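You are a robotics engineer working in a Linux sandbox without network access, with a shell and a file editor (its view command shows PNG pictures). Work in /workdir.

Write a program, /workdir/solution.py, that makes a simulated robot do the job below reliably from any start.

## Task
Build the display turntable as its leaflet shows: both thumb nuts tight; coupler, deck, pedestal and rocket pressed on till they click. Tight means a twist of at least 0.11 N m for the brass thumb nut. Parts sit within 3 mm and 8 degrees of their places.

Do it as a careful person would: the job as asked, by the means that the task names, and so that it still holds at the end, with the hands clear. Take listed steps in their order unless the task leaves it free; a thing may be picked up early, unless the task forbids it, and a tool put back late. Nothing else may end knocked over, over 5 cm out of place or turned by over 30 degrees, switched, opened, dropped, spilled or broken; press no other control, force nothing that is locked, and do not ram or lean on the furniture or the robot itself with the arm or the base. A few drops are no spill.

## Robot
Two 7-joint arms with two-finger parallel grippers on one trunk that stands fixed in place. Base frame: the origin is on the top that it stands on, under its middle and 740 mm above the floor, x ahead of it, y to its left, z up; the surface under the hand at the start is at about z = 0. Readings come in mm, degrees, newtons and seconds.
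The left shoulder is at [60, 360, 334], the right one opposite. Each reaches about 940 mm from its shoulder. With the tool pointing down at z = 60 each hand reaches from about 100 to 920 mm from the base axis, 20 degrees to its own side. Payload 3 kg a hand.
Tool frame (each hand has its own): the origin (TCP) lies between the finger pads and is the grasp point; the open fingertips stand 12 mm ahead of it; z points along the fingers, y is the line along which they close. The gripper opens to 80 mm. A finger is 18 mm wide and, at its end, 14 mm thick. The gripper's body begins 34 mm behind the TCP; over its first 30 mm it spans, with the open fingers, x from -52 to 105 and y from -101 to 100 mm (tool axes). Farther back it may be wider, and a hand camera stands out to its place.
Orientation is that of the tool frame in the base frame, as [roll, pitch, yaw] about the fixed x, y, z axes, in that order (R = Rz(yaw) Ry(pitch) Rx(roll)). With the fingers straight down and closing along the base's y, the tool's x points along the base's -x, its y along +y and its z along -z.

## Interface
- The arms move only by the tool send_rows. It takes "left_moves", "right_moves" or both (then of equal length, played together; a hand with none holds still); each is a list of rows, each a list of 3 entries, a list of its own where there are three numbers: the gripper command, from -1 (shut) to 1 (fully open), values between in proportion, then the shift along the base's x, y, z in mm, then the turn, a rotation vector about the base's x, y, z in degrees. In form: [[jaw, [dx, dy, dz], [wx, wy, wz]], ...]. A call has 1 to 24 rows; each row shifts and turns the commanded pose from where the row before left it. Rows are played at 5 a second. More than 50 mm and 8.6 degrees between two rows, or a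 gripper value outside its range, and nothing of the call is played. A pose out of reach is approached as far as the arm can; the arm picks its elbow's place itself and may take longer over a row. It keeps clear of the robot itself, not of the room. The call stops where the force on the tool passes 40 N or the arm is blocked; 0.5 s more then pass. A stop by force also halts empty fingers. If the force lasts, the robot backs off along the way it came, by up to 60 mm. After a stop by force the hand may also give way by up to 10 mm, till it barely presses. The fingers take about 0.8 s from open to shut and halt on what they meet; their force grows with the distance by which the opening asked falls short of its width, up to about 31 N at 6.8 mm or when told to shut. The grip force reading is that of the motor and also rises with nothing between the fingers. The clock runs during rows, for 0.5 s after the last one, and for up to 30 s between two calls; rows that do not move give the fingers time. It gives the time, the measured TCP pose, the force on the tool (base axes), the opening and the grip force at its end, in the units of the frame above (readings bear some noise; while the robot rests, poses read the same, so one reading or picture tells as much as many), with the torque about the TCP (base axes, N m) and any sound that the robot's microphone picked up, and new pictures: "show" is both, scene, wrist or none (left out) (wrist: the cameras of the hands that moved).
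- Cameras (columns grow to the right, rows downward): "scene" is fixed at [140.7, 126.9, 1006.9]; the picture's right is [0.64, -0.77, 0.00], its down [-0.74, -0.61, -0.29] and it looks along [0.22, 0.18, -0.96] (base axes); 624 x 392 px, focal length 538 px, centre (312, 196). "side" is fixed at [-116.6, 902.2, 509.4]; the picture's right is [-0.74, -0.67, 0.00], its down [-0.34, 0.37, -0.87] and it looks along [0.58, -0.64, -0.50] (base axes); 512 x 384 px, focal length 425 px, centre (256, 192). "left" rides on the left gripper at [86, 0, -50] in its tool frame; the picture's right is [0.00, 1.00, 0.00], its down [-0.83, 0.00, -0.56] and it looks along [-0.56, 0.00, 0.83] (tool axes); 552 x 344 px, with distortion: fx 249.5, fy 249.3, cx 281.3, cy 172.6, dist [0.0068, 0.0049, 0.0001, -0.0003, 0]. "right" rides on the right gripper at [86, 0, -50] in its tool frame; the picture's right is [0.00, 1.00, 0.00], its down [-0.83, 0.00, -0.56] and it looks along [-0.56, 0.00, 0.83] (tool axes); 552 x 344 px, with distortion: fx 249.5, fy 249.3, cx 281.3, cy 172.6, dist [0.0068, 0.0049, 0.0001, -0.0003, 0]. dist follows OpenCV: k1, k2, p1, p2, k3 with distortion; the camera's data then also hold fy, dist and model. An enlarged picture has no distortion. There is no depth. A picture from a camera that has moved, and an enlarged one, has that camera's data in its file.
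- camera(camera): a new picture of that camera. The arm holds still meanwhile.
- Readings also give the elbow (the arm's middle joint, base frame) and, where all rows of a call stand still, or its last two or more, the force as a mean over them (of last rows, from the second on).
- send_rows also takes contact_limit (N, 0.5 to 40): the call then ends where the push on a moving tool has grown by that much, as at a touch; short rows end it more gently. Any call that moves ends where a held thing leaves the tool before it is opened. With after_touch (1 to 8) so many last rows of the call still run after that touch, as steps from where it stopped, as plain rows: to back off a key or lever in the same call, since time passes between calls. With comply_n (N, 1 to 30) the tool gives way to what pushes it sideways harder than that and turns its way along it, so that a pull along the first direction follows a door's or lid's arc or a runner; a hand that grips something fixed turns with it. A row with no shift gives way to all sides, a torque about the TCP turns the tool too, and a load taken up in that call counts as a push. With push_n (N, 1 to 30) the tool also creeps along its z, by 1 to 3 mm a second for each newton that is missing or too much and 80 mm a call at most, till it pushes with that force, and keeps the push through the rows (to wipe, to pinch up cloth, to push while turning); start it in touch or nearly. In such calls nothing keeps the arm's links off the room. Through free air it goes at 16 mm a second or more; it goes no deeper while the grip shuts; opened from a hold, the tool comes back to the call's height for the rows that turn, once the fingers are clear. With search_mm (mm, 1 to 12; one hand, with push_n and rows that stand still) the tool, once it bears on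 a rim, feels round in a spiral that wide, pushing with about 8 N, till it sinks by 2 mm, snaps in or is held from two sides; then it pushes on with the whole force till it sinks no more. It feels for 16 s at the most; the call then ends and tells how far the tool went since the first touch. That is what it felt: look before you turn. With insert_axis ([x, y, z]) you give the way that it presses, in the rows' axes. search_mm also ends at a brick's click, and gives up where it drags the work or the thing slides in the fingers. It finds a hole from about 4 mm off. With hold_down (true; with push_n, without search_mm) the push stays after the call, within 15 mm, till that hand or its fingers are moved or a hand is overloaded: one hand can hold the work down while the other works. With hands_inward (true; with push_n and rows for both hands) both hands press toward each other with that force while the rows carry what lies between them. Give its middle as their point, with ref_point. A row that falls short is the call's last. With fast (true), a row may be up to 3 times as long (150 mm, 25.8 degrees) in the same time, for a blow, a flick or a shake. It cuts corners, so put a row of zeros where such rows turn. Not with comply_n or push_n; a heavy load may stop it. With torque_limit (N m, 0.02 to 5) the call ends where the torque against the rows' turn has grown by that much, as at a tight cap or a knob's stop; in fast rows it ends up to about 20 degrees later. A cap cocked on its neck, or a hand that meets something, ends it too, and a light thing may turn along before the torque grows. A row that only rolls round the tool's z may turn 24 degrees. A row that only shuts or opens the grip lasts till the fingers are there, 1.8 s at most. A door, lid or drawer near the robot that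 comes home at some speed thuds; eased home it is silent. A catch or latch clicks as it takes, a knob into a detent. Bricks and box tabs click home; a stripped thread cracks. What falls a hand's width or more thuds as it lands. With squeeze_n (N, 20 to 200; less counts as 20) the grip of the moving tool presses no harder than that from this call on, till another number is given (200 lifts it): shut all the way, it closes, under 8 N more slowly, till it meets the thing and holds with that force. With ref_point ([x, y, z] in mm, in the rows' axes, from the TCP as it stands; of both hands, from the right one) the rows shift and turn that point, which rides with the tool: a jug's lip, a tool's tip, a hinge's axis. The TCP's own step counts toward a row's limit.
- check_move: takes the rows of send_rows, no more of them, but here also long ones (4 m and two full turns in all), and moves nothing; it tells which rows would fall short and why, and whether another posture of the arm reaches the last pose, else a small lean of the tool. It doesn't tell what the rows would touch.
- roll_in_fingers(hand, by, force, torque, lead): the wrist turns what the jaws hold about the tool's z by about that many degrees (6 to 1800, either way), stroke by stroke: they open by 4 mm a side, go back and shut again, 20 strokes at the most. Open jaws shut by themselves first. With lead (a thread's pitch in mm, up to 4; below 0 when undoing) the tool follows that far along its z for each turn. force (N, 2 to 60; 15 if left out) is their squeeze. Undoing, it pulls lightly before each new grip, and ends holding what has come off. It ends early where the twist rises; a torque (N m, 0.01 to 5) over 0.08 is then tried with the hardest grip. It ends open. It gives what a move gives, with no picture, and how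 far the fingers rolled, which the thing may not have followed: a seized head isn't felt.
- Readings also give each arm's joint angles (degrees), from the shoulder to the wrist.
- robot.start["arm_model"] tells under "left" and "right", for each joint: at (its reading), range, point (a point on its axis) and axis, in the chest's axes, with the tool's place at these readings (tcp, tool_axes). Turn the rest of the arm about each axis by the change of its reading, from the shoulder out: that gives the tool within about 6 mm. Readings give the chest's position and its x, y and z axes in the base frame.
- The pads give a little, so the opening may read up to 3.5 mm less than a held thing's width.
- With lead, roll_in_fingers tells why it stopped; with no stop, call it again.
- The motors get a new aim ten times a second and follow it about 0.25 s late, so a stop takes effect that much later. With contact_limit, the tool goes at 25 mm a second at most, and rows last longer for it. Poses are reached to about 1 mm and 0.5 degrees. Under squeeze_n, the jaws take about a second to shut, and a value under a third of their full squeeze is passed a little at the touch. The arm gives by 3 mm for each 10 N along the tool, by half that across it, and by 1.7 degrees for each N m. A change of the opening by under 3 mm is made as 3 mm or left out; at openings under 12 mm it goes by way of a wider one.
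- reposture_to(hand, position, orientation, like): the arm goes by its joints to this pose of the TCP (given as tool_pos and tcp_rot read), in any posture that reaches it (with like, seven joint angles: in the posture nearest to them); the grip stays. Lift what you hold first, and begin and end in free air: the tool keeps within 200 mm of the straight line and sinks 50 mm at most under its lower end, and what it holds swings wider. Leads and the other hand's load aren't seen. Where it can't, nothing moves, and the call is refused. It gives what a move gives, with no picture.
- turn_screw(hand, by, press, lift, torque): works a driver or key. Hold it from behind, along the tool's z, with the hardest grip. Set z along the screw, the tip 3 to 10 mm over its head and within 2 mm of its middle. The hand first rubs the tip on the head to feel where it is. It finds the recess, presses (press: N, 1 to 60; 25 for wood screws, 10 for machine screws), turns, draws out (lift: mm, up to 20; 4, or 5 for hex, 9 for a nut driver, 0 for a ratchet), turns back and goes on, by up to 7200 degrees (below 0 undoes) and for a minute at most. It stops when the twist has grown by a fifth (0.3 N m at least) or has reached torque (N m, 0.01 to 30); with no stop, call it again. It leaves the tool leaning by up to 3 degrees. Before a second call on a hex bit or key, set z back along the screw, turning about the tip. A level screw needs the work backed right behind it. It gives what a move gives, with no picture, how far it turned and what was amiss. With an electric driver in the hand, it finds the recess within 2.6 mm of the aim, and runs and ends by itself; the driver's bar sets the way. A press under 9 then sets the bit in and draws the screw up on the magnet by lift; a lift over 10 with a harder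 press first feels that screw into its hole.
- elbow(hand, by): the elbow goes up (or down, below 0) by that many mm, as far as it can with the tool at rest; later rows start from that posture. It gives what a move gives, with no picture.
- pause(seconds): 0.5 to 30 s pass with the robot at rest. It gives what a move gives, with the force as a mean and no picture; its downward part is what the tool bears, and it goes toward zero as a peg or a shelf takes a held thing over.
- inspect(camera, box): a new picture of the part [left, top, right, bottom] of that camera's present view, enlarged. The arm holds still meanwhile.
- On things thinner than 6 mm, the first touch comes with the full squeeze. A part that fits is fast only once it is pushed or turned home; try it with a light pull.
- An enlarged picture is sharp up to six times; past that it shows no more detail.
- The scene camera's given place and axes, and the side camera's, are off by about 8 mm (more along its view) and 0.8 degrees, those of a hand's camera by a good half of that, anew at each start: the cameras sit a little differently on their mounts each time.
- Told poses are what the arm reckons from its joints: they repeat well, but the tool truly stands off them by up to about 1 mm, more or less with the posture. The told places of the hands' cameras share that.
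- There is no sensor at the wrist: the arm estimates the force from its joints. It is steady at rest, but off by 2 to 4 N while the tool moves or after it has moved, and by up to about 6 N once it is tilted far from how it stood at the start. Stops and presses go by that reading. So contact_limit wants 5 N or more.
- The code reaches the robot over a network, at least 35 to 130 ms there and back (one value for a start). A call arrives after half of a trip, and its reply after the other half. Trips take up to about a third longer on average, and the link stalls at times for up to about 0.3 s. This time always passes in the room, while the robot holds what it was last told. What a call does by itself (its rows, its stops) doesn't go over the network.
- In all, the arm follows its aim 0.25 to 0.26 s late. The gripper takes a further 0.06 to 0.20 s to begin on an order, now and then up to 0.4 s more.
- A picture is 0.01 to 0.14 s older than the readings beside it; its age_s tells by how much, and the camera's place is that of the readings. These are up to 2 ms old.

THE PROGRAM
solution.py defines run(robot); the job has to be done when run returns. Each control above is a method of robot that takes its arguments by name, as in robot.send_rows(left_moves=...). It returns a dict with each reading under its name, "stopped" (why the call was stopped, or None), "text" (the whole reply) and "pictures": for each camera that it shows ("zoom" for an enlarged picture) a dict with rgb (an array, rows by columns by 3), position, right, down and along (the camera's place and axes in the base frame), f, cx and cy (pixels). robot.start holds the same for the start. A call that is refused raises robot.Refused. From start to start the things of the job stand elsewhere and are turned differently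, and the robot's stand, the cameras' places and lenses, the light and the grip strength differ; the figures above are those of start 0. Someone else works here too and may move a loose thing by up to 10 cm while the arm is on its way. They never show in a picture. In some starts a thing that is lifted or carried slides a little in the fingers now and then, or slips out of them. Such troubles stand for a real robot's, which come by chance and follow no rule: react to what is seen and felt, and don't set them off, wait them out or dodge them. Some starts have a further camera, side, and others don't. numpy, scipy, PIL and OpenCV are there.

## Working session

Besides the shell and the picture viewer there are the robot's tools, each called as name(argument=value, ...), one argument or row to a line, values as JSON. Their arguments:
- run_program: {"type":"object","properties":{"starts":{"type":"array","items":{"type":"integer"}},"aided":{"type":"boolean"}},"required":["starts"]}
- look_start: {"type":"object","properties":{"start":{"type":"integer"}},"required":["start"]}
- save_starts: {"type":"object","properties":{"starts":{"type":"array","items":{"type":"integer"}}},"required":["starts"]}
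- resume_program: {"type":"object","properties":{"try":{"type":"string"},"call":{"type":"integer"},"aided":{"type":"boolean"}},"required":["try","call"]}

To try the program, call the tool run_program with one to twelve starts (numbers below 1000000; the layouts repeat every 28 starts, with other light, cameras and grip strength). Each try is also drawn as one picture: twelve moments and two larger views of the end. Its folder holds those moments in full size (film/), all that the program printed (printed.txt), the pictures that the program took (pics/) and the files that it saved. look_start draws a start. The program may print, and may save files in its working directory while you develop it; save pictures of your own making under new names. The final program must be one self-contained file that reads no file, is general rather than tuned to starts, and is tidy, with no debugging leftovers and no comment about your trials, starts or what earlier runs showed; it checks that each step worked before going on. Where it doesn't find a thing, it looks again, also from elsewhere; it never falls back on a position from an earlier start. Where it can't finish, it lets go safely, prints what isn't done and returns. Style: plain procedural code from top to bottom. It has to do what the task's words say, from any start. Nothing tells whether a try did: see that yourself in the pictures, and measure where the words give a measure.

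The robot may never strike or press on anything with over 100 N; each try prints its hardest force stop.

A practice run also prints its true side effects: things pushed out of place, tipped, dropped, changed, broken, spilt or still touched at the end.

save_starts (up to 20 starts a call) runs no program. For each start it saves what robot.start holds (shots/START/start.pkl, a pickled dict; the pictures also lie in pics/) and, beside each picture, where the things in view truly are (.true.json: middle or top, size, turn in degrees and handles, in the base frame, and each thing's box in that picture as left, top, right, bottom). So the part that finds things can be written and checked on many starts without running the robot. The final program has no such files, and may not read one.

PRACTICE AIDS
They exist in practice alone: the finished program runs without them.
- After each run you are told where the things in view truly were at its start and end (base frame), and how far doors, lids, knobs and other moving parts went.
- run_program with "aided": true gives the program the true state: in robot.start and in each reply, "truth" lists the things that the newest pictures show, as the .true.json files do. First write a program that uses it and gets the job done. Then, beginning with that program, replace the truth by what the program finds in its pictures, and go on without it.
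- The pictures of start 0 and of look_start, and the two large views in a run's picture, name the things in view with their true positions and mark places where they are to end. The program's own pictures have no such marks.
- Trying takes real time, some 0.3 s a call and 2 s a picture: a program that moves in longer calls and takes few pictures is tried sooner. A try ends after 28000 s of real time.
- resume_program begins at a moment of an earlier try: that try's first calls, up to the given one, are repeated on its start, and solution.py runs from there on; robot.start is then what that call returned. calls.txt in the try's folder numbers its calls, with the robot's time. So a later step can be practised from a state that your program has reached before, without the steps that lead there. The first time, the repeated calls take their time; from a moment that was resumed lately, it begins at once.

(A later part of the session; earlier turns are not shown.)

```bash
cd /workdir && cat src/j_handling.py
```

```text
# ---------------------------------------------------------------- handling the parts

MOST_FAILURES = 4  # in one step


def choose(cell, step):
    """A loose part for this step and the grasp for it; the top is searched again if none is known."""
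    def doubt(thing):
        return apart(thing.pose, cell.plinth.pose)[0] / 1200 - thing.sureness

    for _ in range(len(STATIONS)):
        if cell.stale:
            look_over(cell)
        for thing in sorted((thing for thing in cell.things if thing.name == step.name), key=doubt):
            grasp = plan_grasp(cell, thing, step.seat)
            log_thing(f"plan {grasp and (round(grasp.cost), grasp.direct, vec(grasp.pose), grasp.joints.round())}", cell, thing)  #dbg
            if grasp:
                return thing, grasp
        cell.stale = True
    raise RuntimeError(f"no {step.name} is to be seen where the hand could take it")


def descend(cell, pose, what):
    """Bring the open fingers down round something, feeling for the last of the way."""
    if not (move(cell, raised(pose, 40)) and move(cell, pose, step=5, touch=9)) and apart(tool_now(cell), pose)[0] > 2.5:
        raise RuntimeError(f"something is in the way of the fingers at the {what}")


def still_there(cell, thing, grasp):
    """Look at the thing from above. Gives the tool pose for the grasp, or None if the thing or its neighbours have moved."""
    hold = inv(grasp.pose) @ thing.pose
    look_around(cell)
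    view = close_view(cell, middle_of(thing), 1.2 * thing.shape.radius + 8)
    read_colours(view)
    seen = judged([view], thing)
    thing.pose, thing.sureness = seen.pose, seen.sureness
    log_thing(f"close {seen.share:.2f}", cell, thing); shot("close", view, [(thing.shape, thing.pose)])  #dbg
    there = seen.share > 0.5 and seen.sureness > 0.15
    cell.things = [other for other in cell.things if other is not thing] + [thing] * there
    pose = thing.pose @ inv(hold)
    distance, angle = apart(pose, grasp.pose)
    room = hand_room(surroundings(cell, thing).points, pose, grasp.grip.opening, RISE)
    return pose if there and distance < 12 and angle < 15 and room > 0.8 else None


def pick_up(cell, step):
    """Take a part for this step; tells whether it is held so that it can go straight onto its seat."""
    for _ in range(5):
        thing, grasp = choose(cell, step)
        hover_over(cell, grasp)
        pose = still_there(cell, thing, grasp)
        if pose is not None:
            break
        leave(cell)
    else:
        raise RuntimeError(f"the {step.name} is never where it was seen")
    set_jaws(cell, grasp.grip.opening)
    descend(cell, pose, step.name)
    set_jaws(cell, 0)
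    if not -3.6 < cell.now["left_opening"] - grasp.grip.width < 1.5:
        set_jaws(cell, grasp.grip.opening)
        raise RuntimeError(f"the fingers have not closed on the {step.name} as they should")
    cell.things = [other for other in cell.things if other is not thing]
    cell.held = SimpleNamespace(**vars(thing), grip=grasp.grip, hold=hold_at(pose, grasp.grip, thing))
    leave(cell)
    return grasp.direct


def let_go(cell):
    """Open the fingers and draw the hand up off the part."""
    opening, cell.held = cell.held.grip.release, None
    set_jaws(cell, opening)
    lift(cell)


def set_down(cell, step):
    """Put the held part on a bare spot of the top."""
    part = cell.held
    for _ in range(4):
        measure_hold(cell)
        way = plan_set_down(cell, part, part.hold, part.grip.release, step.seat)
        if not way:
            break
        log("set down", vec(way.pose), way.joints.round(), bool(way.onward))  #dbg
        hover_over(cell, way)
        look_around(cell)
        points = surroundings(cell).points
        nearest = norm(points[:, :2] - moved(way.result, part.shape.middle)[:2], axis=1).min()
        if nearest > way.radius + 3 and hand_room(points, way.pose, part.grip.release, RISE) > 0.8:
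            move(cell, raised(way.pose, 15))
            move(cell, raised(way.pose, -3), step=2, touch=6)
            let_go(cell)
            cell.things.append(thing_at(part.name, way.result))
            look_around(cell)
            return leave(cell)
        leave(cell)
    raise RuntimeError(f"there is no place to put the {part.name} down")


def hover_over_seat(cell, step):
    """Bring the held part over its seat, wherever the plinth now stands; gives the seat, turned as suits the arm."""
    part = cell.held
    for _ in range(3):
        way = plan_mount(cell, surroundings(cell), part.name, step.seat, part.hold, part.grip.release)
        if not way:
            break
        log("mount", vec(way.pose), way.joints.round(), round(way.cost))  #dbg
        hover_over(cell, way)
        if not measure_hold(cell) or slant_of(part.hold) > KINDS[part.name].most_slant + 6:
            break
        if not track_plinth(cell):
            leave(cell)
            look_over(cell)
        else:
            pose = cell.plinth.pose @ way.seat @ inv(part.hold)
            distance, angle = apart(pose, way.pose)
            if distance < 15 and angle < 10 and hand_room(surroundings(cell).points, pose, part.grip.release, RISE) > 0.5:
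                return way.seat
            leave(cell)
    raise RuntimeError(f"the {part.name} can't be brought to its seat as it is held")


def press_on(cell, seat):
    """Lower the held part onto its seat and push it down; tells whether it was felt or heard to go home."""
    part, known = cell.held, KINDS[cell.held.name]

    def above(height):
        return raised(cell.plinth.pose @ seat @ inv(part.hold), height)

    def gap():
        return tool_now(cell)[2, 3] - above(0)[2, 3]

    for _ in range(3):
        move(cell, above(min(known.depth + 22, gap())))
        move(cell, above(known.depth + 7), step=5, touch=9)
        measure_hold(cell)
        track_plinth(cell)
        sharpen_on(cell, raised(seat, known.depth), max(24, part.shape.radius))
        move(cell, above(known.depth + 2.5), step=5)
        cell.heard = ""
        move(cell, above(-1.5), step=1, touch=7)
        log("gap", round(gap(), 1), "of", known.depth)  #dbg
        if gap() > known.depth - 2:
            push(cell, 8, search_mm=3)
            log("gap after search", round(gap(), 1))  #dbg
        for force in (8, 14, 22, 30, 30) if known.clicks else (8, 14):
            if gap() < known.depth - 2 and not ("snap" in cell.heard if known.clicks else gap() < 1.2):
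                push(cell, force)
                log("gap at", force, round(gap(), 1), cell.heard)  #dbg
        if gap() < known.depth - 2:
            return "snap" in cell.heard if known.clicks else gap() < 2.2
    raise RuntimeError(f"the {part.name} doesn't go onto its seat")


def note_built(cell, built):
    """Keep this list of (name, seat) as what is on the plinth, and make it part of the plinth's model."""
    cell.built, pieces = built, [("plinth", np.eye(4)), *built]
    cell.plinth.shape = joined([(SHAPES[name], seat) for name, seat in pieces])
    cell.plinth.tops = [(half_x, half_y, seat[2, 3] + height) for name, seat in pieces for half_x, half_y, height in KINDS[name].tops]


def install(cell, step):
    """Fetch a part, take it anew if need be, put it on its seat, and see that it sits there."""
    for _ in range(4):
        if pick_up(cell, step):
            break
        set_down(cell, step)
    else:
        raise RuntimeError(f"there is no grasp that brings the {step.name} to its seat")
    seat = hover_over_seat(cell, step)
    home = press_on(cell, seat)
    let_go(cell)
    open_wide(cell)
    note_built(cell, cell.built + [(step.name, seat)])
    pose = None
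    try:
        pose = seen_on_seat(cell, step.name, seat, np.arange(0, KINDS[step.name].depth + 3, 3))
    finally:
        home = home and pose is not None and apart(pose, cell.plinth.pose @ seat)[0] < 4.5
        if not home:
            note_built(cell, cell.built[:-1])
            cell.things += [] if pose is None else [thing_at(step.name, pose, 2)]
            cell.stale = pose is None
    if not home:
        raise RuntimeError(f"the {step.name} is not home on its seat")


def tighten(cell, step):
    """Spin the nut down its stud, then turn it till the wrist feels it tight."""
    if step.again and apart(cell.plinth.pose, cell.first_place)[1] > 8:
        return  # the nuts were tight enough to take the whole plinth along; more tries would only turn it farther
    way = plan_strokes(cell, cell.plinth.pose @ step.seat)
    if not way:
        raise RuntimeError("the fingers have no room to turn the nut")
    log("strokes", way.sweep, vec(way.pose), way.joints.round())  #dbg
    on_plinth = inv(cell.plinth.pose) @ way.pose
    hover_over(cell, way)
    open_wide(cell)
    if not track_plinth(cell):
        cell.stale = True
        raise RuntimeError("the plinth is not where it was")
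    sharpen_on(cell, step.seat, 24)
    start, count = cell.plinth.pose @ on_plinth, way.sweep // 24
    set_jaws(cell, NUT_OPENING)
    descend(cell, start, "nut")
    stroke = [row(0), *[row(0, turn=-24 * UP)] * count, row(NUT_OPENING), *[row(NUT_OPENING, turn=24 * UP)] * count]
    strokes, step.free_turn = step.free_turn // way.sweep, 0
    if not play(cell, stroke * strokes):
        raise RuntimeError("the hand was stopped while it spun the nut")
    for _ in range(1200 // way.sweep):
        reply = call(cell, "roll_in_fingers", hand="left", by=min(way.sweep, 110), force=60, torque=NUT_TORQUE, lead=THREAD_PITCH)
        cell.aim, tight = tool_now(cell), "twist" in (reply["stopped"] or "")
        if tight:
            break
        move(cell, start)
    move(cell, start)
    lift(cell)
    open_wide(cell)
    note_built(cell, [(name, step.seat if name == "nut" and apart(seat, step.seat)[0] < 9 else seat) for name, seat in cell.built])
    pose = seen_on_seat(cell, "nut", step.seat, (0, 2, 4))
    if not tight or pose is None or (inv(cell.plinth.pose @ step.seat) @ pose)[2, 3] > 1.5:
        raise RuntimeError("the nut has not come tight")


def free_hand(cell, step):
    """Get the hand up and empty, wherever the last step has left it."""
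    if apart(cell.aim, tool_now(cell))[0] > 2 or apart(cell.aim, tool_now(cell))[1] > 2:
        cell.aim = tool_now(cell)
    if not cell.held:
        set_jaws(cell, cell.opening or cell.now["left_opening"] + 7)
    leave(cell)
    if cell.held:
        set_down(cell, step)


def start_cell(robot):
    """All that the program knows and keeps track of."""
    lens = robot.start["pictures"]["left"]
    camera = frame(lens["position"], Rotation.from_matrix(np.c_[lens["right"], lens["down"], lens["along"]]).as_rotvec(degrees=True))
    plinth = thing_at("plinth", frame((0, 0, -999)))
    cell = SimpleNamespace(
        robot=robot, now=dict(robot.start), heard="", at_rest=True, opening=WIDE_OPEN, held=None,
        goal=np.eye(4), failed=[], refused=[np.full(7, 999)],
        lens=SimpleNamespace(f=lens["f"], centre=np.array([lens["cx"], lens["cy"]]), size=np.array(lens["rgb"].shape[1::-1])),
        gains=np.ones(3, np.float32), calibrated=False, surveys=0, stale=True,
        plinth=plinth, first_place=None, things=[plinth], built=[], steps=leaflet_steps())
    cell.aim = cell.entry = cell.hover = tool_now(cell)
    cell.mount = inv(cell.aim) @ camera
    return cell


def run(robot):
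    cell = start_cell(robot)
    park_right_hand(cell)
    while cell.steps and len(cell.failed) < MOST_FAILURES:
        step = cell.steps[0]
        log("=====", step.name, step.turns, cell.now["time"])  #dbg
        try:
            free_hand(cell, step)
            if not cell.calibrated:
                prepare_camera(cell)
            if cell.stale:
                look_over(cell)
            (tighten if step.turns else install)(cell, step)
            cell.steps, cell.failed = cell.steps[1:], []
        except RuntimeError as trouble:
            print(f"Trouble: {trouble}.")
            log("TROUBLE", trouble)  #dbg
            cell.failed.append(cell.goal)
    try:
        free_hand(cell, step)
        go_to_station(cell, STATIONS[0][2])
    except RuntimeError as trouble:
        print(f"Trouble: {trouble}.")
    left = [("tightening a " if step.turns else "") + step.name for step in cell.steps]
    print("Not done: " + ", ".join(left) + "." if left else "The turntable is built.")
```

```bash
cd /workdir && cat src/a_geometry.py src/d_parts.py src/f_arm.py
```

```text
"""Build the display turntable: spacers, motor, thumb nuts, roller posts, coupler, deck, pedestal, rocket.

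Every part has a small solid model. The hand cameras find the parts by matching these models to the
pictures, and each move is checked against them before it is made. Lengths are in mm and angles in
degrees; a pose is a 4 x 4 matrix in the base frame.
"""
from itertools import product
from types import SimpleNamespace

import cv2
import numpy as np
from numpy.linalg import inv, norm
from scipy.spatial import ConvexHull, cKDTree
from scipy.spatial.transform import Rotation

UP = np.array([0.0, 0.0, 1.0])


def changed(record, **fields):
    return SimpleNamespace(**{**vars(record), **fields})


# ---------------------------------------------------------------- poses

def unit(v):
    return v / np.maximum(norm(v, axis=-1, keepdims=True), 1e-9)


def cross(a, b):
    """As numpy's, but much quicker for small arrays."""
    return a.take((1, 2, 0), -1) * b.take((2, 0, 1), -1) - a.take((2, 0, 1), -1) * b.take((1, 2, 0), -1)


def frame(at=(0, 0, 0), turn=(0, 0, 0)):
    pose = np.eye(4)
    pose[:3, :3] = cv2.Rodrigues(np.radians(np.array(turn, float)))[0]
    pose[:3, 3] = at
    return pose


def spin(angle):
    return frame(turn=(0, 0, angle))


def raised(pose, height):
    return frame((0, 0, height)) @ pose


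def pointing_down(at, yaw, pitch=0):
    """A tool pose. With a pitch above 0 the hand leans away from its camera, which then rides high."""
    return frame(at, (0, 0, yaw)) @ frame(turn=(0, 180 + pitch, 0))


def moved(pose, points):
    return np.asarray(points, float) @ pose[:3, :3].T + pose[:3, 3]


def turn_of(pose):
    return Rotation.from_matrix(pose[:3, :3]).as_rotvec(degrees=True)


def lean_of(pose):
    return np.degrees(np.arccos(np.clip(pose[2, 2], -1, 1)))


def apart(a, b):
    """The distance and the angle between two poses."""
    return norm(a[:3, 3] - b[:3, 3]), norm(turn_of(inv(a) @ b))



# ---------------------------------------------------------------- what is known about the things

def grip(width, heights, closing=None, at=(0, 0), mounts=True):
    """A place for the middle of the pads. `closing` is the way across flat faces; a round grip has none."""
    return SimpleNamespace(width=width, heights=heights, closing=closing, at=at, mounts=mounts)


def end_grips(length):
    return [grip(length, (length / 2,), (0, 0, side), mounts=False) for side in (1, -1)]


def kind(colour, symmetry, rests=(), tops=(), grips=(), depth=0, clicks=False, most_slant=50, easy_slant=20):
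    """What a kind of thing looks like and how it is handled.

    symmetry: how many turns round its axis look alike (0: all). rests: (tilt, roll) of its ways to lie.
    tops: (half length, half width, height) of what a part could fall on. depth: how far it slides onto its seat.
    most_slant: how far the fingers may lean from its axis while it is mounted; up to easy_slant no regrasp is worth it.
    """
    return SimpleNamespace(colour=colour, symmetry=symmetry, rests=[(0, 0), *rests], tops=tops, grips=grips, depth=depth,
                           clicks=clicks, most_slant=most_slant, easy_slant=easy_slant)


KINDS = {
    "plinth": kind("white", 4, tops=[(90, 90, TOP)]),
    "leaflet": kind("white", 1),
    "rack": kind("black", 2, tops=[(60, 13, 7.8)]),
    "spacer": kind("blue", 0, [(90, 0)], depth=30, grips=[grip(12.4, (15.5, 17.5, 19.5)), *end_grips(19.5)]),
    "motor": kind("teal", 1, depth=10.5, grips=[
        grip(26.4, (11.5, 14, 17), (0, 1, 0), (30, 0)), grip(26.4, (11.5, 14, 17, 20), (0, -1, 0), (30, 0), mounts=False),
        grip(6.6, (35, 37.5, 40), at=(-14, 0), mounts=False)]),
    "nut": kind("brass", 0, [(90, 0), (180, 0)], depth=4, most_slant=3, grips=[grip(18, (12.5, 14, 15.5, 17, 7.5)), *end_grips(12.7)]),
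    "post": kind("black", 2, [(90, 0), (90, 90)], depth=8.3, grips=[
        *(grip(20, (15.5, 18, 21), (side, 0, 0)) for side in (1, -1)), *(grip(14, (16, 21, 26), (0, side, 0)) for side in (1, -1))]),
    "coupler": kind("black", 4, depth=8, clicks=True, grips=[grip(9.8, (23, 25, 27, 28.5))]),
    "deck": kind("card", 0, tops=[(70, 70, 4)], depth=11.8, clicks=True, grips=[grip(30, (13.5, 16, 18.5))]),
    "pedestal": kind("black", 0, [(90, 0)], depth=15, clicks=True, grips=[grip(43.8, (11.5, 14, 17)), grip(8, (40, 43), mounts=False)]),
    "rocket": kind("red", 4, [(102, 0), (95, 45)], depth=11, clicks=True, most_slant=62, easy_slant=62, grips=[grip(25, (46, 50, 54.5))]),
}
NUT_LOOSE, NUT_TIGHT, THREAD_PITCH, NUT_OPENING, NUT_TORQUE = 52.1, 47.9, 0.7, 24, 0.16
FREE_TURN = 2040  # so far a nut spins down its thread before it can touch the motor's ear


def leaflet_steps():
    """Each part with its seat on the plinth, in the leaflet's order. The nuts are tried again once both are tight."""
    def steps(name, seats, turns=False, free_turn=0, again=False):
        return [SimpleNamespace(name=name, seat=seat, turns=turns, free_turn=free_turn, again=again) for seat in seats]

    def on_studs(height):
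        return [frame((*stud, height)) for stud in STUDS]

    return (steps("spacer", on_studs(TOP)) + steps("motor", [frame((14, 0, 28))]) + steps("nut", on_studs(NUT_LOOSE))
            + steps("nut", on_studs(NUT_TIGHT), True, FREE_TURN) + steps("nut", on_studs(NUT_TIGHT), True, again=True)
            + steps("post", [spin(45 + 90 * k) @ frame((68, 0, 26.8), (0, 0, 90)) for k in range(4)])
            + steps("coupler", [frame((0, 0, 55))]) + steps("deck", [frame((0, 0, 68.7))])
            + steps("pedestal", [frame((0, 0, 72.5))]) + steps("rocket", [frame((0, 0, 102.4))]))


# ---------------------------------------------------------------- the left arm: postures and the room round it

SHOULDER = np.array([60.0, 360.0, 334.0])
SIGNS = np.array([-1, 1, -1, 1, -1, 1, -1])
LIMITS = np.array([(-164, 164), (-99, 99), (-164, 164), (6, 174), (-164, 164), (-33, 179), (-209, 119)])
UPPER_ARM, FOREARM, ELBOW_OFFSET, WRIST_OFFSET, HAND_LENGTH = 316, 384, 82.5, 88, 207
HAND_BOXES = np.array([[(-26, -104, -60), (26, 104, -32)], [(-34, -104, -110), (34, 104, -60)], [(70, -18, -82), (108, 18, -38)],
                       [(-54, -18, -90), (-28, 18, -46)], [(30, -18, -110), (90, 18, -60)]])
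HAND_CORNERS = np.vstack([box(*corners.T) for corners in np.r_[HAND_BOXES, finger_boxes(40)]])
HAND_BALLS = np.array([(0, y * share, z, radius) for y, z, radius in ((73, -53, 23), (58, -97, 33)) for share in (-1, -0.33, 0.33, 1)]
                      + [(93, 0, -59, 12), (-40, 0, -68, 18), (0, 15, -8, 17), (0, -15, -8, 17)])
# What the arm keeps clear of: its own base, the trunk and the base of the right arm, as (x, y, z, radius).
FIXED_BALLS = np.array([(65, 354, 0, 106), (65, 354, 40, 108), (65, 354, 85, 103), (65, 354, 119, 104), (-20, 360, 44, 103),
                        (60, 360, 174, 84), (60, 360, 214, 85), (30, 0, 20, 62), (30, 0, 100, 62)]
                       + [(30, 0, z, 24) for z in range(160, 900, 40)] + [(60, -360, z, 110) for z in range(0, 700, 100)])
LOW_HOVER, HOVER, LOW_TRAVEL, TRAVEL = 45, 70, 105, 175
WIDE_OPEN = 80


def cheapest(options):
    return min((option for option in options if option and option.cost < np.inf), key=lambda option: option.cost, default=None)


def angle_round(axis, a, b):
    return np.degrees(np.arctan2((cross(a, b) * axis).sum(-1), (a * b).sum(-1)))


def links(joints):
    """For rows of joint angles: the seven joint axes, the elbow, the wrist and the tool's pose."""
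    angles = np.radians(joints * SIGNS).T[..., None]
    axes = [np.array([0.0, 1.0, 0.0]), UP + np.zeros((len(joints), 3))]
    for angle in angles[:6]:
        axes.append(axes[-2] * np.cos(angle) + cross(axes[-1], axes[-2]) * np.sin(angle))
    upper, hinge, fore, pitch, z = axes[3:]
    outward = cross(pitch, z)
    x = outward * np.cos(angles[6]) + cross(z, outward) * np.sin(angles[6])
    elbow = SHOULDER + UPPER_ARM * upper + ELBOW_OFFSET * cross(hinge, upper)
    wrist = elbow + FOREARM * fore - ELBOW_OFFSET * cross(hinge, fore)
    tool = np.tile(np.eye(4), (len(joints), 1, 1))
    tool[:, :3] = np.stack([x, cross(z, x), z, wrist + HAND_LENGTH * z - WRIST_OFFSET * outward], 2)
    return np.stack(axes[1:], 1), elbow, wrist, tool


def postures(pose):
    """Rows of joint angles that put the tool at this pose, a few for each angle of the last joint."""
    last, branch, side = np.array(np.meshgrid(np.arange(*LIMITS[6], 4), (1, -1), (1, -1))).reshape(3, -1, 1)
    x, y, z, at = pose[:3].T
    outward = np.cos(np.radians(last)) * x + np.sin(np.radians(last)) * y
    pitch, reach = cross(z, outward), at - HAND_LENGTH * z + WRIST_OFFSET * outward - SHOULDER
    a, b, c = np.hypot(UPPER_ARM, ELBOW_OFFSET), np.hypot(FOREARM, ELBOW_OFFSET), norm(reach, axis=1, keepdims=True)
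    along, slant = reach / c, (reach / c * pitch).sum(1, keepdims=True)
    with np.errstate(invalid="ignore", divide="ignore"):
        at_wrist = np.arccos((b * b + c * c - a * a) / (2 * b * c)) + np.arctan2(ELBOW_OFFSET, FOREARM)
        at_shoulder = np.arccos((a * a + c * c - b * b) / (2 * a * c)) + np.arctan2(ELBOW_OFFSET, UPPER_ARM)
        share, across = -slant / np.tan(at_wrist) / np.sqrt(1 - slant ** 2), unit(pitch - slant * along)
        across = share * across + branch * np.sqrt(1 - share ** 2) * cross(along, across)
        fore, upper = np.cos(at_wrist) * along + np.sin(at_wrist) * across, np.cos(at_shoulder) * along - np.sin(at_shoulder) * across
        hinge, swing = cross(along, across), side * unit(cross(UP, upper))
        joints = SIGNS * np.c_[angle_round(UP, np.array([0, 1, 0]), swing), angle_round(swing, UP, upper),
                               angle_round(upper, swing, hinge), angle_round(hinge, upper, fore), angle_round(fore, hinge, pitch),
                               angle_round(pitch, fore, z), -last]
        return joints[((joints > LIMITS[:, 0]) & (joints < LIMITS[:, 1])).all(1)]


def follow(joints, pose):
    """Where rows of joint angles end up when the tool moves on to a nearby pose, and whether each gets there smoothly."""
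    smooth = True
    for share in (1 / 4, 1 / 3, 1 / 2, 1, 1):
        axes, elbow, wrist, tool = links(joints)
        pivots = np.stack([SHOULDER + 0 * elbow] * 3 + [elbow, wrist, wrist, tool[:, :3, 3]], 1)
        slopes = np.concatenate([cross(axes, tool[:, None, :3, 3] - pivots), 200 * axes], 2) * SIGNS[:, None]
        error = np.c_[pose[:3, 3] - tool[:, :3, 3], 100 * cross(tool[:, :3, :3].transpose(0, 2, 1), pose[:3, :3].T).sum(1)]
        step = share * np.degrees(slopes @ np.linalg.solve(slopes.transpose(0, 2, 1) @ slopes + 20 * np.eye(6), error[..., None]))[..., 0]
        joints = joints + step
        smooth &= ((abs(step) < 10) & (joints > LIMITS[:, 0] + 1) & (joints < LIMITS[:, 1] - 1)).all(1)
    return joints, smooth & (norm(error, axis=1) < 3)


def balls(centres, radii):
    return np.dstack([np.stack(centres, 1), np.tile(radii, (len(centres[0]), 1))])


def arm_room(joints, around, travelling=False, carried=None):
    """For rows of joint angles: how far (mm, or degrees) the arm stays from its limits, from itself and from what is around.

    The robot wants more room when it is travelling by its joints. The hand counts against the things
    around only where `carried` gives the points of its load (which may be none).
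    """
    axes, elbow, wrist, tool = links(joints)
    _, swing, upper, hinge, fore, pitch, z = axes.transpose(1, 0, 2)
    flange = tool[:, :3, 3] - HAND_LENGTH * z
    shoulder = balls([SHOULDER + 35 * swing - 70 * UP] + [SHOULDER + d * swing for d in (-68, 0, 68)]
                     + [SHOULDER + d * upper for d in (70, 130, 190)], [72] + [75] * 6)
    lower_arm = balls([elbow + d * hinge for d in (-55, 55)] + [wrist - d * fore for d in (310, 260, 210)], [55] * 5)
    wrist = balls([wrist - d * fore - 80 * pitch for d in (160, 110, 60)] + [wrist + d * pitch for d in (-75, -30, 15)]
                  + [flange + d * z for d in (-19, 15, 65)], [30, 45, 40, 36, 36, 64, 53, 36, 36])
    hand = np.r_[HAND_BALLS, np.zeros((0, 4)) if carried is None else np.c_[carried, np.full(len(carried), 3)]]
    hand = balls((tool[:, :3, :3] @ hand[:, :3].T + tool[:, :3, 3:]).transpose(2, 0, 1), hand[:, 3])

    def gaps(a, b):
        distance = np.sqrt(sum((a[:, :, None, k] - b[:, None, :, k]) ** 2 for k in range(3)))
        return (distance - a[:, :, None, 3] - b[:, None, :, 3]).min((1, 2))

    def from_obstacles(a):
        return (np.minimum(around.tree.query(a[..., :3], distance_upper_bound=135)[0], a[..., 2]) - a[..., 3]).min(1) - 22

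    far = np.hstack([wrist, hand])
    whole = np.hstack([lower_arm, far])
    return np.min([np.minimum(joints - LIMITS[:, 0], LIMITS[:, 1] - joints).min(1) * 2 - 8 * travelling,
                   gaps(far, shoulder) - 20 * travelling, gaps(wrist[:, 1:2], shoulder[:, [1, 3]]) - 23,
                   gaps(whole, FIXED_BALLS[None]) - 5 * travelling, around.wall - (whole[..., 0] + whole[..., 3]).max(1) - 25,
                   from_obstacles(lower_arm) - 40, from_obstacles(wrist if carried is None else far),
                   abs(joints[:, None] - around.refused).max(2).min(1) - 20 * travelling], axis=0)


def hand_room(points, pose, opening, heights=(0,)):
    """How far the hand stays from these points, at this pose and at these heights above it."""
    boxes = np.r_[HAND_BOXES, finger_boxes(opening)]
    corners = moved(pose, HAND_CORNERS)
    points = points[((points > corners.min(0) - 12) & (points < corners.max(0) + (12, 12, 12 + max(heights)))).all(1)]
    points = np.vstack([points - height * UP for height in heights])
    points = moved(inv(pose), points[points[:, 2] > corners[:, 2].min() - 12])
    outside = np.maximum(boxes[:, None, 0] - points, points - boxes[:, None, 1])
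    return norm(np.maximum(outside, 0), axis=2).min(initial=12)


def lowest_of_hand(pose):
    return moved(pose, HAND_CORNERS)[:, 2].min()


def posture_cost(joints, room, around):
    return (0.15 * abs(joints[:, 2]) + 0.03 * abs(joints - around.joints).sum(1) + np.maximum(0, 15 - room)
            + 12 * np.maximum(0, 5 - room) + np.where(room > 0, 0, np.inf))


def walk(joints, room, poses, around):
    """Follow these tool poses from rows of joint angles; yields each pose with the rows there and their least room so far."""
    for pose in poses:
        joints, room, alive = joints.copy(), room.copy(), room > 0
        if alive.any():
            joints[alive], reached = follow(joints[alive], pose)
            room[alive] = np.where(reached, np.minimum(room[alive], arm_room(joints[alive], around)), -np.inf)
        yield pose, joints, room


def way_down(pose, around, turns=(), least=LOW_HOVER):
    """The best way to come down on this tool pose and to turn there: the posture to start from, the place to hover, the cost."""
    joints = postures(pose)
    room = np.where(abs(joints[:, 2]) < 120, arm_room(joints, around), -np.inf) if len(joints) else np.zeros(0)
    joints, room, options = joints[room > 0], room[room > 0], []
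    if not len(joints):
        return None
    for _, _, room in walk(joints, room, [pose @ spin(turn) for turn in turns], around):
        pass
    least, most = max(least, LOW_TRAVEL - pose[2, 3]), max(least, TRAVEL - pose[2, 3])
    *_, (low, joints, room) = walk(joints, room, [raised(pose, share * least) for share in (0.5, 1)], around)
    outward = unit((pose[:3, 3] - SHOULDER) * (1 - UP))
    for detour, step in ((0, (most - least) / 3 * UP), (12, 35 * outward + 20 * UP)):
        if room.max() > 0 and not any(option.cost < 50 for option in options):
            for entry, start, left in walk(joints, room, [frame(k * step) @ low for k in range(4)], around):
                cost = posture_cost(start, np.minimum(left, arm_room(start, around, travelling=True)), around)
                cost += detour + 0.15 * max(0, TRAVEL - entry[2, 3])
                if detour and hand_room(around.points, entry, WIDE_OPEN) < 10:
                    break
                hover = raised(pose, min(HOVER, (low if detour else entry)[2, 3] - pose[2, 3]))
                options.append(SimpleNamespace(cost=cost.min(), joints=start[cost.argmin()], pose=pose, hover=hover))
    return cheapest(options)


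def between(start, goal):
    return np.linspace(start, goal, int(abs(goal - start).max() / 4) + 2)


def route(goal, around, carried):
    """Postures to go through, joint by joint, so that the arm and its load stay clear."""
    def room(joints):
        return arm_room(np.array(joints), around, True, carried).min()

    start, chance = around.joints, np.random.default_rng(len(around.refused))
    least = min(0, room([start, goal])) - 2
    detours = [[]] + [[np.clip(start + (goal - start) * chance.uniform(0.1, 0.9) + chance.normal(0, spread, 7) * (1, 1, 0.5, 1, 1, 1, 1),
                               LIMITS[:, 0] + 8, LIMITS[:, 1] - 8)] for spread in np.linspace(5, 45, 400)]
    for detour in detours:
        stops = [start, *detour, goal]
        if room(stops) > least and all(room(between(a, b)) > least for a, b in zip(stops, stops[1:])):
            return [joints for a, b in zip(stops, stops[1:]) for joints in legs(a, b)]
    raise RuntimeError("there is no clear way for the arm")


def legs(start, goal):
    """Cut a joint move into pieces over which the tool goes nearly straight."""
    path = links(between(start, goal))[3][:, :3, 3]
    off_line = norm(cross(path - path[0], unit(path[-1] - path[0])), axis=1).max()
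    if max(off_line, norm(path - path[0], axis=1).max() - norm(path[-1] - path[0])) < 130 and path[:, 2].min() > path[[0, -1], 2].min() - 30:
        return [goal]
    return legs(start, (start + goal) / 2) + legs((start + goal) / 2, goal)
```

```bash
cd /workdir && cat src/g_planning.py src/h_motion.py
```

```text
# ---------------------------------------------------------------- choosing grasps and places

PAD = 3.5
# How the open fingers stand round a grip: their gap, how far they stay short of it, and how far aside. All but the first are for
# tight places; from aside, one finger shoves the part to the middle.
STANCES = [SimpleNamespace(gap=gap, short=short, aside=aside)
           for gap, short, aside in ((9, 0, 0), (5, 0, 0), (6, 4, 0), (6, 7, 0), (6, 0, 12), (6, 0, -12), (6, 0, 23), (6, 0, -23))]
RISE = (0, 10, 20, 32, 45, 58, HOVER)
NEAREST_WALL = 680  # the arm keeps within this till it has seen the leaflet, which leans against the wall


def joints_now(cell):
    return np.array(cell.now["left_joint angles"], float)


def surroundings(cell, without=None):
    """Everything that stands on the top, as points. For the arm's checks they are thinned out, and tall things get a wide berth."""
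    points = np.vstack([-999 * UP] + [moved(thing.pose, thing.shape.skin) for thing in cell.things if thing is not without])
    coarse = np.vstack([points] + [points[points[:, 2] > 120] + shift for shift in box((-25,), (-30, 30), (20,))])
    wall = min((thing.pose[0, 3] + 100 for thing in cell.things if thing.name == "leaflet"), default=NEAREST_WALL)
    return SimpleNamespace(points=points, tree=cKDTree(np.unique((coarse / 14).round(), axis=0) * 14), wall=wall, known={},
                           joints=joints_now(cell), refused=np.array(cell.refused))


def failures_at(cell, pose):
    return sum(distance < 12 and angle < 12 for distance, angle in (apart(pose, other) for other in cell.failed))


def approach(cell, around, pose, opening):
    """How to bring the hand down on this pose with the fingers so far open, or None."""
    key = (pose * [20, 20, 20, 2] + 0.001).round().astype(int).tobytes(), opening
    if key not in around.known:
        room = hand_room(around.points, pose, opening, RISE)
        way = around.known[key] = way_down(pose, around) if room > 1.5 else None
        if way:
            way.cost += max(0, 12 - room) + 4 * max(0, 4 - room) + 120 * failures_at(cell, pose)
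    return around.known[key]


def slant_of(hold):
    """How far the fingers lean from the axis of a part that they hold; `hold` is the part's pose in the tool frame."""
    return 180 - lean_of(hold)


def grasp_groups(thing, stance):
    """The ways to take the thing, the most natural first: (cost, grip, hold, tool poses that differ only in yaw)."""
    lean, axis, groups = lean_of(thing.pose), thing.pose[:3, 2], []
    for number, place in enumerate(KINDS[thing.name].grips):
        place = changed(place, opening=place.width + stance.gap + 2 * abs(stance.aside), release=place.width + 7, aside=stance.aside)
        if place.closing:
            ways = [[thing.pose[:3, :3] @ place.closing]]
        elif abs(axis[2]) > 0.99:
            ways = [[(thing.pose @ spin(turn))[:3, 1] for turn in range(0, 360, 15 if stance is STANCES[0] else 9)]]
        else:
            ways = [[cross(UP, axis)], [cross(axis, UP)]]
        lifts = (0, 2, 4, 5.5, 7) if 45 < lean < 135 else (0,)
        for each, (rank, height), lift, pitch in product(ways, enumerate(place.heights), lifts, range(-45, 61, 5)):
            if abs(unit(each[0])[2]) < 0.15 and place.opening <= WIDE_OPEN and (abs(pitch) >= 30 or not stance.short):
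                cost = abs(pitch) + 4 * rank + 2 * lift + (0 if place.mounts else 5) + number
                groups.append((cost, place, moved(thing.pose, (*place.at, height)) + lift * UP, pitch, each))
    own = moved(thing.pose, thing.shape.skin)
    for cost, place, middle, pitch, ways in sorted(groups, key=lambda group: group[0]):
        in_hand = frame((stance.short * np.sign(pitch), 0, 0), (0, 180 + pitch, 0)) @ frame((0, 0, -PAD))
        poses = [frame(middle, (0, 0, np.degrees(np.arctan2(-x, y)))) @ in_hand for x, y, _ in ways]
        hold = inv(poses[0]) @ thing.pose
        # The pads' grooves would twist a round part that leans only a little from them.
        grooved = not place.closing and 3 < min(slant_of(hold), 180 - slant_of(hold)) < 28
        if not grooved and lowest_of_hand(poses[0]) > 1.8:
            poses = [pose @ frame((0, stance.aside, 0)) for pose in poses if hand_room(own, pose, place.width + 2.5) > 0.6]
            if poses:
                yield cost, place, hold, poses


def hold_at(pose, place, thing):
    """The thing's pose in the tool frame once the fingers have shut on it from this tool pose."""
    return frame((0, place.aside, 0)) @ inv(pose) @ thing.pose


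def plan_mount(cell, around, name, seat, hold, opening):
    """How to bring a part that is held so onto its seat, turned in whichever way suits the arm."""
    seats = [seat @ spin(turn) for turn in np.arange(0, 360, 360 / (KINDS[name].symmetry or 24))]
    ways = [(approach(cell, around, cell.plinth.pose @ seat @ inv(hold), opening), seat) for seat in seats]
    return cheapest(changed(way, seat=seat) for way, seat in ways if way)


def plan_direct(cell, thing, seat, stance=STANCES[0]):
    """The best grasp from which the thing can go straight onto its seat."""
    around, best = surroundings(cell, thing), None
    for cost, place, hold, poses in grasp_groups(thing, stance):
        if best and 2 * cost + 25 > best.cost:
            break
        for pose in poses if place.mounts and slant_of(hold) <= KINDS[thing.name].most_slant else ():
            way = approach(cell, around, pose, place.opening)
            onward = way and plan_mount(cell, around, thing.name, seat, hold_at(pose, place, thing), place.release)
            if onward:
                best = cheapest([best, changed(way, cost=2 * cost + way.cost + onward.cost, grip=place, slant=slant_of(hold), direct=True)])
    return best


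def set_down_pose(thing, hold):
    """A tool pose over the origin that stands the held thing up, or else lays it on its side, or else puts it back as it lay."""
    upright, tool = np.degrees(np.arctan2(hold[0, 2], -hold[2, 2])), thing.pose @ inv(hold)
    rests = [] if thing.name == "rocket" or abs(hold[1, 2]) > 0.3 else [0, 90] if lean_of(thing.pose) > 135 else [0]
    ideals = [(upright - np.copysign(rest, upright), rest) for rest in rests]
    options = [(ideal - np.copysign(left, ideal), rest, 2 * (left + rest)) for ideal, rest in ideals for left in np.arange(0, 21, 2.5)]
    for pitch, rest, cost in options + [(np.degrees(np.arctan2(tool[2, 0], -tool[2, 2])), lean_of(thing.pose), 250 * (thing.name != "rocket"))]:
        pose = pointing_down((0, 0, 0), 0, pitch)
        corners, middle = moved(pose @ hold, thing.shape.corners), moved(pose @ hold, thing.shape.middle)
        pose = frame((-middle[0], -middle[1], -corners[:, 2].min())) @ pose
        if -46 < pitch < 62 and lowest_of_hand(pose) > 1.5:
            return SimpleNamespace(pose=pose, rest=rest, cost=cost, radius=norm((corners - middle)[:, :2], axis=1).max())
    return None


def free_spots(cell, around, near, radius):
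    """Places on the bare top, well within the arm's reach, with room for a thing of this radius."""
    taken = cv2.medianBlur(cell.wood, 5) < 0.4
    rows, columns = np.int32(np.round((around.points[:, :2] - GROUND[0, 0, :2]) / CELL)).T
    taken[np.clip(rows, 0, taken.shape[0] - 1), np.clip(columns, 0, taken.shape[1] - 1)] = True
    room = cv2.distanceTransform(np.uint8(~taken), cv2.DIST_L2, 5) * CELL - radius
    reach = norm(GROUND[..., :2] - SHOULDER[:2], axis=2)
    cost = 0.06 * norm(GROUND - near, axis=2) - np.minimum(room, 50) + 0.5 * np.maximum(0, 320 - reach)
    cost[(room < 10) | (reach < 220) | (reach > 660) | (GROUND[..., 0] < 130)] = np.inf
    for _ in range(8):
        if cost.min() < np.inf:
            spot = GROUND.reshape(-1, 3)[cost.argmin()]
            cost[norm(GROUND - spot, axis=2) < 45] = np.inf
            yield spot


def plan_set_down(cell, thing, hold, opening, seat):
    """Where and how to put the held thing down so that it can be taken again for its seat."""
    around, stand, options = surroundings(cell, thing), set_down_pose(thing, hold), []
    others = [other for other in cell.things if other is not thing]
    for spot in free_spots(cell, around, middle_of(thing), stand.radius) if stand else ():
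        ways = filter(None, (approach(cell, around, frame(spot, (0, 0, yaw)) @ stand.pose, opening) for yaw in range(0, 360, 24)))
        for way in sorted(ways, key=lambda way: way.cost)[:15 if stand.rest > 45 else 3 if KINDS[thing.name].symmetry else 1]:
            pose = way.pose @ hold
            if stand.rest < 10:
                pose = settled(thing.shape, frame(pose[:3, 3], (0, 0, np.degrees(np.arctan2(pose[1, 0], pose[0, 0])))), 0)
            onward = plan_direct(changed(cell, things=others), thing_at(thing.name, pose), seat)
            options.append(changed(way, result=pose, radius=stand.radius, onward=onward))
            if onward or stand.rest > 45 and thing.name != "rocket":
                return options[-1]
    return options[0] if options else None


def plan_shift(cell, thing, stance):
    """The best grasp for putting the thing down anew."""
    around, best = surroundings(cell, thing), None
    for cost, place, hold, poses in grasp_groups(thing, stance):
        if best and cost + 10 > best.cost:
            break
        stand = set_down_pose(thing, hold)
        for way in filter(None, (approach(cell, around, pose, place.opening) for pose in poses)) if stand else ():
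            best = cheapest([best, changed(way, cost=cost + stand.cost + way.cost, grip=place, direct=False)])
    return best


def plan_grasp(cell, thing, seat):
    """The grasp to take next: one for the seat if there is a good one, else one for putting the thing down anew."""
    direct = plan_direct(cell, thing, seat)
    if direct and direct.slant <= KINDS[thing.name].easy_slant and direct.cost < 150:
        return direct
    best = None
    for rank, stance in enumerate(STANCES):
        if not best or best.cost > 130 + 10 * rank:
            shift = plan_shift(cell, thing, stance)
            best = cheapest([best, shift and changed(shift, cost=shift.cost + 10 * rank)])
    if best and direct:
        down = plan_set_down(cell, thing, hold_at(best.pose, best.grip, thing), best.grip.release, seat)
        onward = down and down.onward
        straighter = onward and direct.slant > max(onward.slant + 8, KINDS[thing.name].easy_slant)
        return best if straighter or onward and best.cost + onward.cost < direct.cost else direct
    return best or direct


def plan_strokes(cell, nut):
    """The widest sweep of the wrist over the nut at this pose, and the way down to where each stroke starts."""
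    around = surroundings(cell)
    at = nut[:3, 3] + (KINDS["nut"].grips[0].heights[0] + PAD) * UP
    yaws = np.arange(0, 360, 12)
    rooms = np.array([hand_room(around.points, pointing_down(at, yaw), 27) for yaw in yaws])
    best = None
    for sweep, (k, yaw) in product((120, 96, 72, 48, 24), enumerate(yaws)):
        room, pose = rooms[np.arange(k - sweep // 12, k + 1)].min(), pointing_down(at, yaw)
        cost = 6000 / sweep + 120 * failures_at(cell, pose)
        if room > 1.5 and not (best and cost + 10 > best.cost):
            way = way_down(pose, around, range(24, sweep + 1, 24))
            best = cheapest([best, way and changed(way, cost=cost + way.cost + 8 * max(0, 5 - room), sweep=sweep)])
    return best


# ---------------------------------------------------------------- moving

STILL = (0, 0, 0)
PARKING_PLACE = (400, -500, 425)


def call(cell, control, **arguments):
    """Use one of the robot's controls, keep what it reads and hears, and notice a part that has got away."""
    try:
        reply = getattr(cell.robot, control)(**arguments)
    except cell.robot.Refused as refusal:
        raise RuntimeError(f"{control} was refused: {refusal}") from refusal
    cell.now.update(reply)
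    cell.heard += reply["text"].partition("heard:")[2].partition("\n")[0]
    cell.at_rest = control in ("pause", "inspect")
    log_call(cell, control, arguments, reply)  #dbg
    if cell.held and ("left the tool" in reply["text"] or cell.now["left_opening"] < cell.held.grip.width - 4.5):
        name, cell.held, cell.stale, cell.aim = cell.held.name, None, True, tool_now(cell)
        raise RuntimeError(f"the {name} has slipped out of the fingers")
    return reply


def tool_now(cell, hand="left"):
    turn = Rotation.from_euler("xyz", cell.now[hand + "_tcp_rot"], degrees=True)
    return frame(cell.now[hand + "_tool_pos"], turn.as_rotvec(degrees=True))


def row(opening, shift=STILL, turn=STILL):
    return [float(np.clip(opening / 40 - 1, -1, 1)), [float(v) for v in shift], [float(v) for v in turn]]


def play(cell, rows, **options):
    """Play these rows with the left hand; tells whether it was not stopped."""
    return not any(call(cell, "send_rows", left_moves=rows[k:k + 24], **options)["stopped"] for k in range(0, len(rows), 24))


def set_jaws(cell, opening):
    cell.opening = opening
    if abs(opening - cell.now["left_opening"]) > 1:
        play(cell, [row(opening)])


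def move(cell, pose, step=30, touch=None):
    """Go straight to the pose; with `touch`, stop at a push of so many newtons. Tells whether the hand got there."""
    shift, turn = pose[:3, 3] - cell.aim[:3, 3], turn_of(pose @ inv(cell.aim))
    if norm(shift) < 0.01 and norm(turn) < 0.01:
        return True
    count = int(max(norm(shift) / step, norm(turn) / 7)) + 1
    played = play(cell, [row(cell.opening, shift / count, turn / count)] * count, **({"contact_limit": touch} if touch else {}))
    distance, angle = apart(tool_now(cell), pose)
    arrived = played and distance < 3 and angle < 2.5
    cell.aim = pose if arrived else tool_now(cell)
    log("   off aim", vec(tool_now(cell) @ inv(frame(pose[:3, 3]) @ frame(turn=turn_of(pose))))[3:], tool_now(cell)[:3, 3] - pose[:3, 3], arrived)  #dbg
    return arrived


def push(cell, force, **options):
    """Bear straight down with this force."""
    play(cell, [row(cell.opening)] * 4, push_n=force, insert_axis=[0, 0, -1], **options)
    cell.aim = tool_now(cell)


def load_points(cell):
    """A few points of what the hand holds, in the tool frame."""
    if not cell.held:
        return np.zeros((0, 3))
    corners = cell.held.shape.corners
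    return moved(cell.held.hold, corners[::max(1, len(corners) // 24)])


def swing(cell, joints, halvings=4):
    """One move by the joints. With a load the robot refuses moves that tilt it on the way, so these are cut in halves."""
    pose = links(joints[None])[3][0]
    orientation = Rotation.from_matrix(pose[:3, :3]).as_euler("xyz", degrees=True)
    try:
        call(cell, "reposture_to", hand="left", position=pose[:3, 3].tolist(), orientation=orientation.tolist(), like=joints.tolist())
    except RuntimeError as trouble:
        cell.aim = cell.entry = cell.hover = tool_now(cell)
        if not isinstance(trouble.__cause__, cell.robot.Refused):
            raise
        log("refused", joints_now(cell).round(), joints.round(), halvings, trouble)  #dbg
        if not (halvings and cell.held):
            cell.refused.append(joints)
            raise
        swing(cell, (joints_now(cell) + joints) / 2, halvings - 1)
        return swing(cell, joints, halvings - 1)
    distance, angle = apart(tool_now(cell), pose)
    cell.aim = cell.entry = cell.hover = pose if distance < 3 else tool_now(cell)
    if distance > 20 or angle > 10:
        cell.refused.append(joints)
        raise RuntimeError("the arm has stopped short")


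def travel(cell, goal):
    """Take the arm through free air to this posture."""
    for joints in route(goal, surroundings(cell), load_points(cell)):
        swing(cell, joints)


def hover_over(cell, way):
    cell.goal = way.pose
    travel(cell, way.joints)
    cell.hover = way.hover
    if not move(cell, way.hover):
        raise RuntimeError("the hand can't get over its goal")


def lift(cell):
    """Go straight up, slowly at first, to the height at which the hand hovered."""
    for height, step in ((min(cell.aim[2, 3] + 16, cell.hover[2, 3]), 6), (cell.hover[2, 3], 20)):
        if height > cell.aim[2, 3] + 2:
            move(cell, raised(cell.aim, height - cell.aim[2, 3]), step)


def leave(cell):
    """Go up and out the way the hand came."""
    lift(cell)
    move(cell, cell.entry, step=20)


def park_right_hand(cell):
    """Take the right hand, which is not needed, up and out of the way."""
    shift = PARKING_PLACE - tool_now(cell, "right")[:3, 3] - 90 * UP
    count = int(norm(shift) / 40) + 1
    call(cell, "send_rows", right_moves=[row(WIDE_OPEN, 30 * UP)] * 3)
    call(cell, "send_rows", right_moves=[row(WIDE_OPEN, shift / count)] * count)
```

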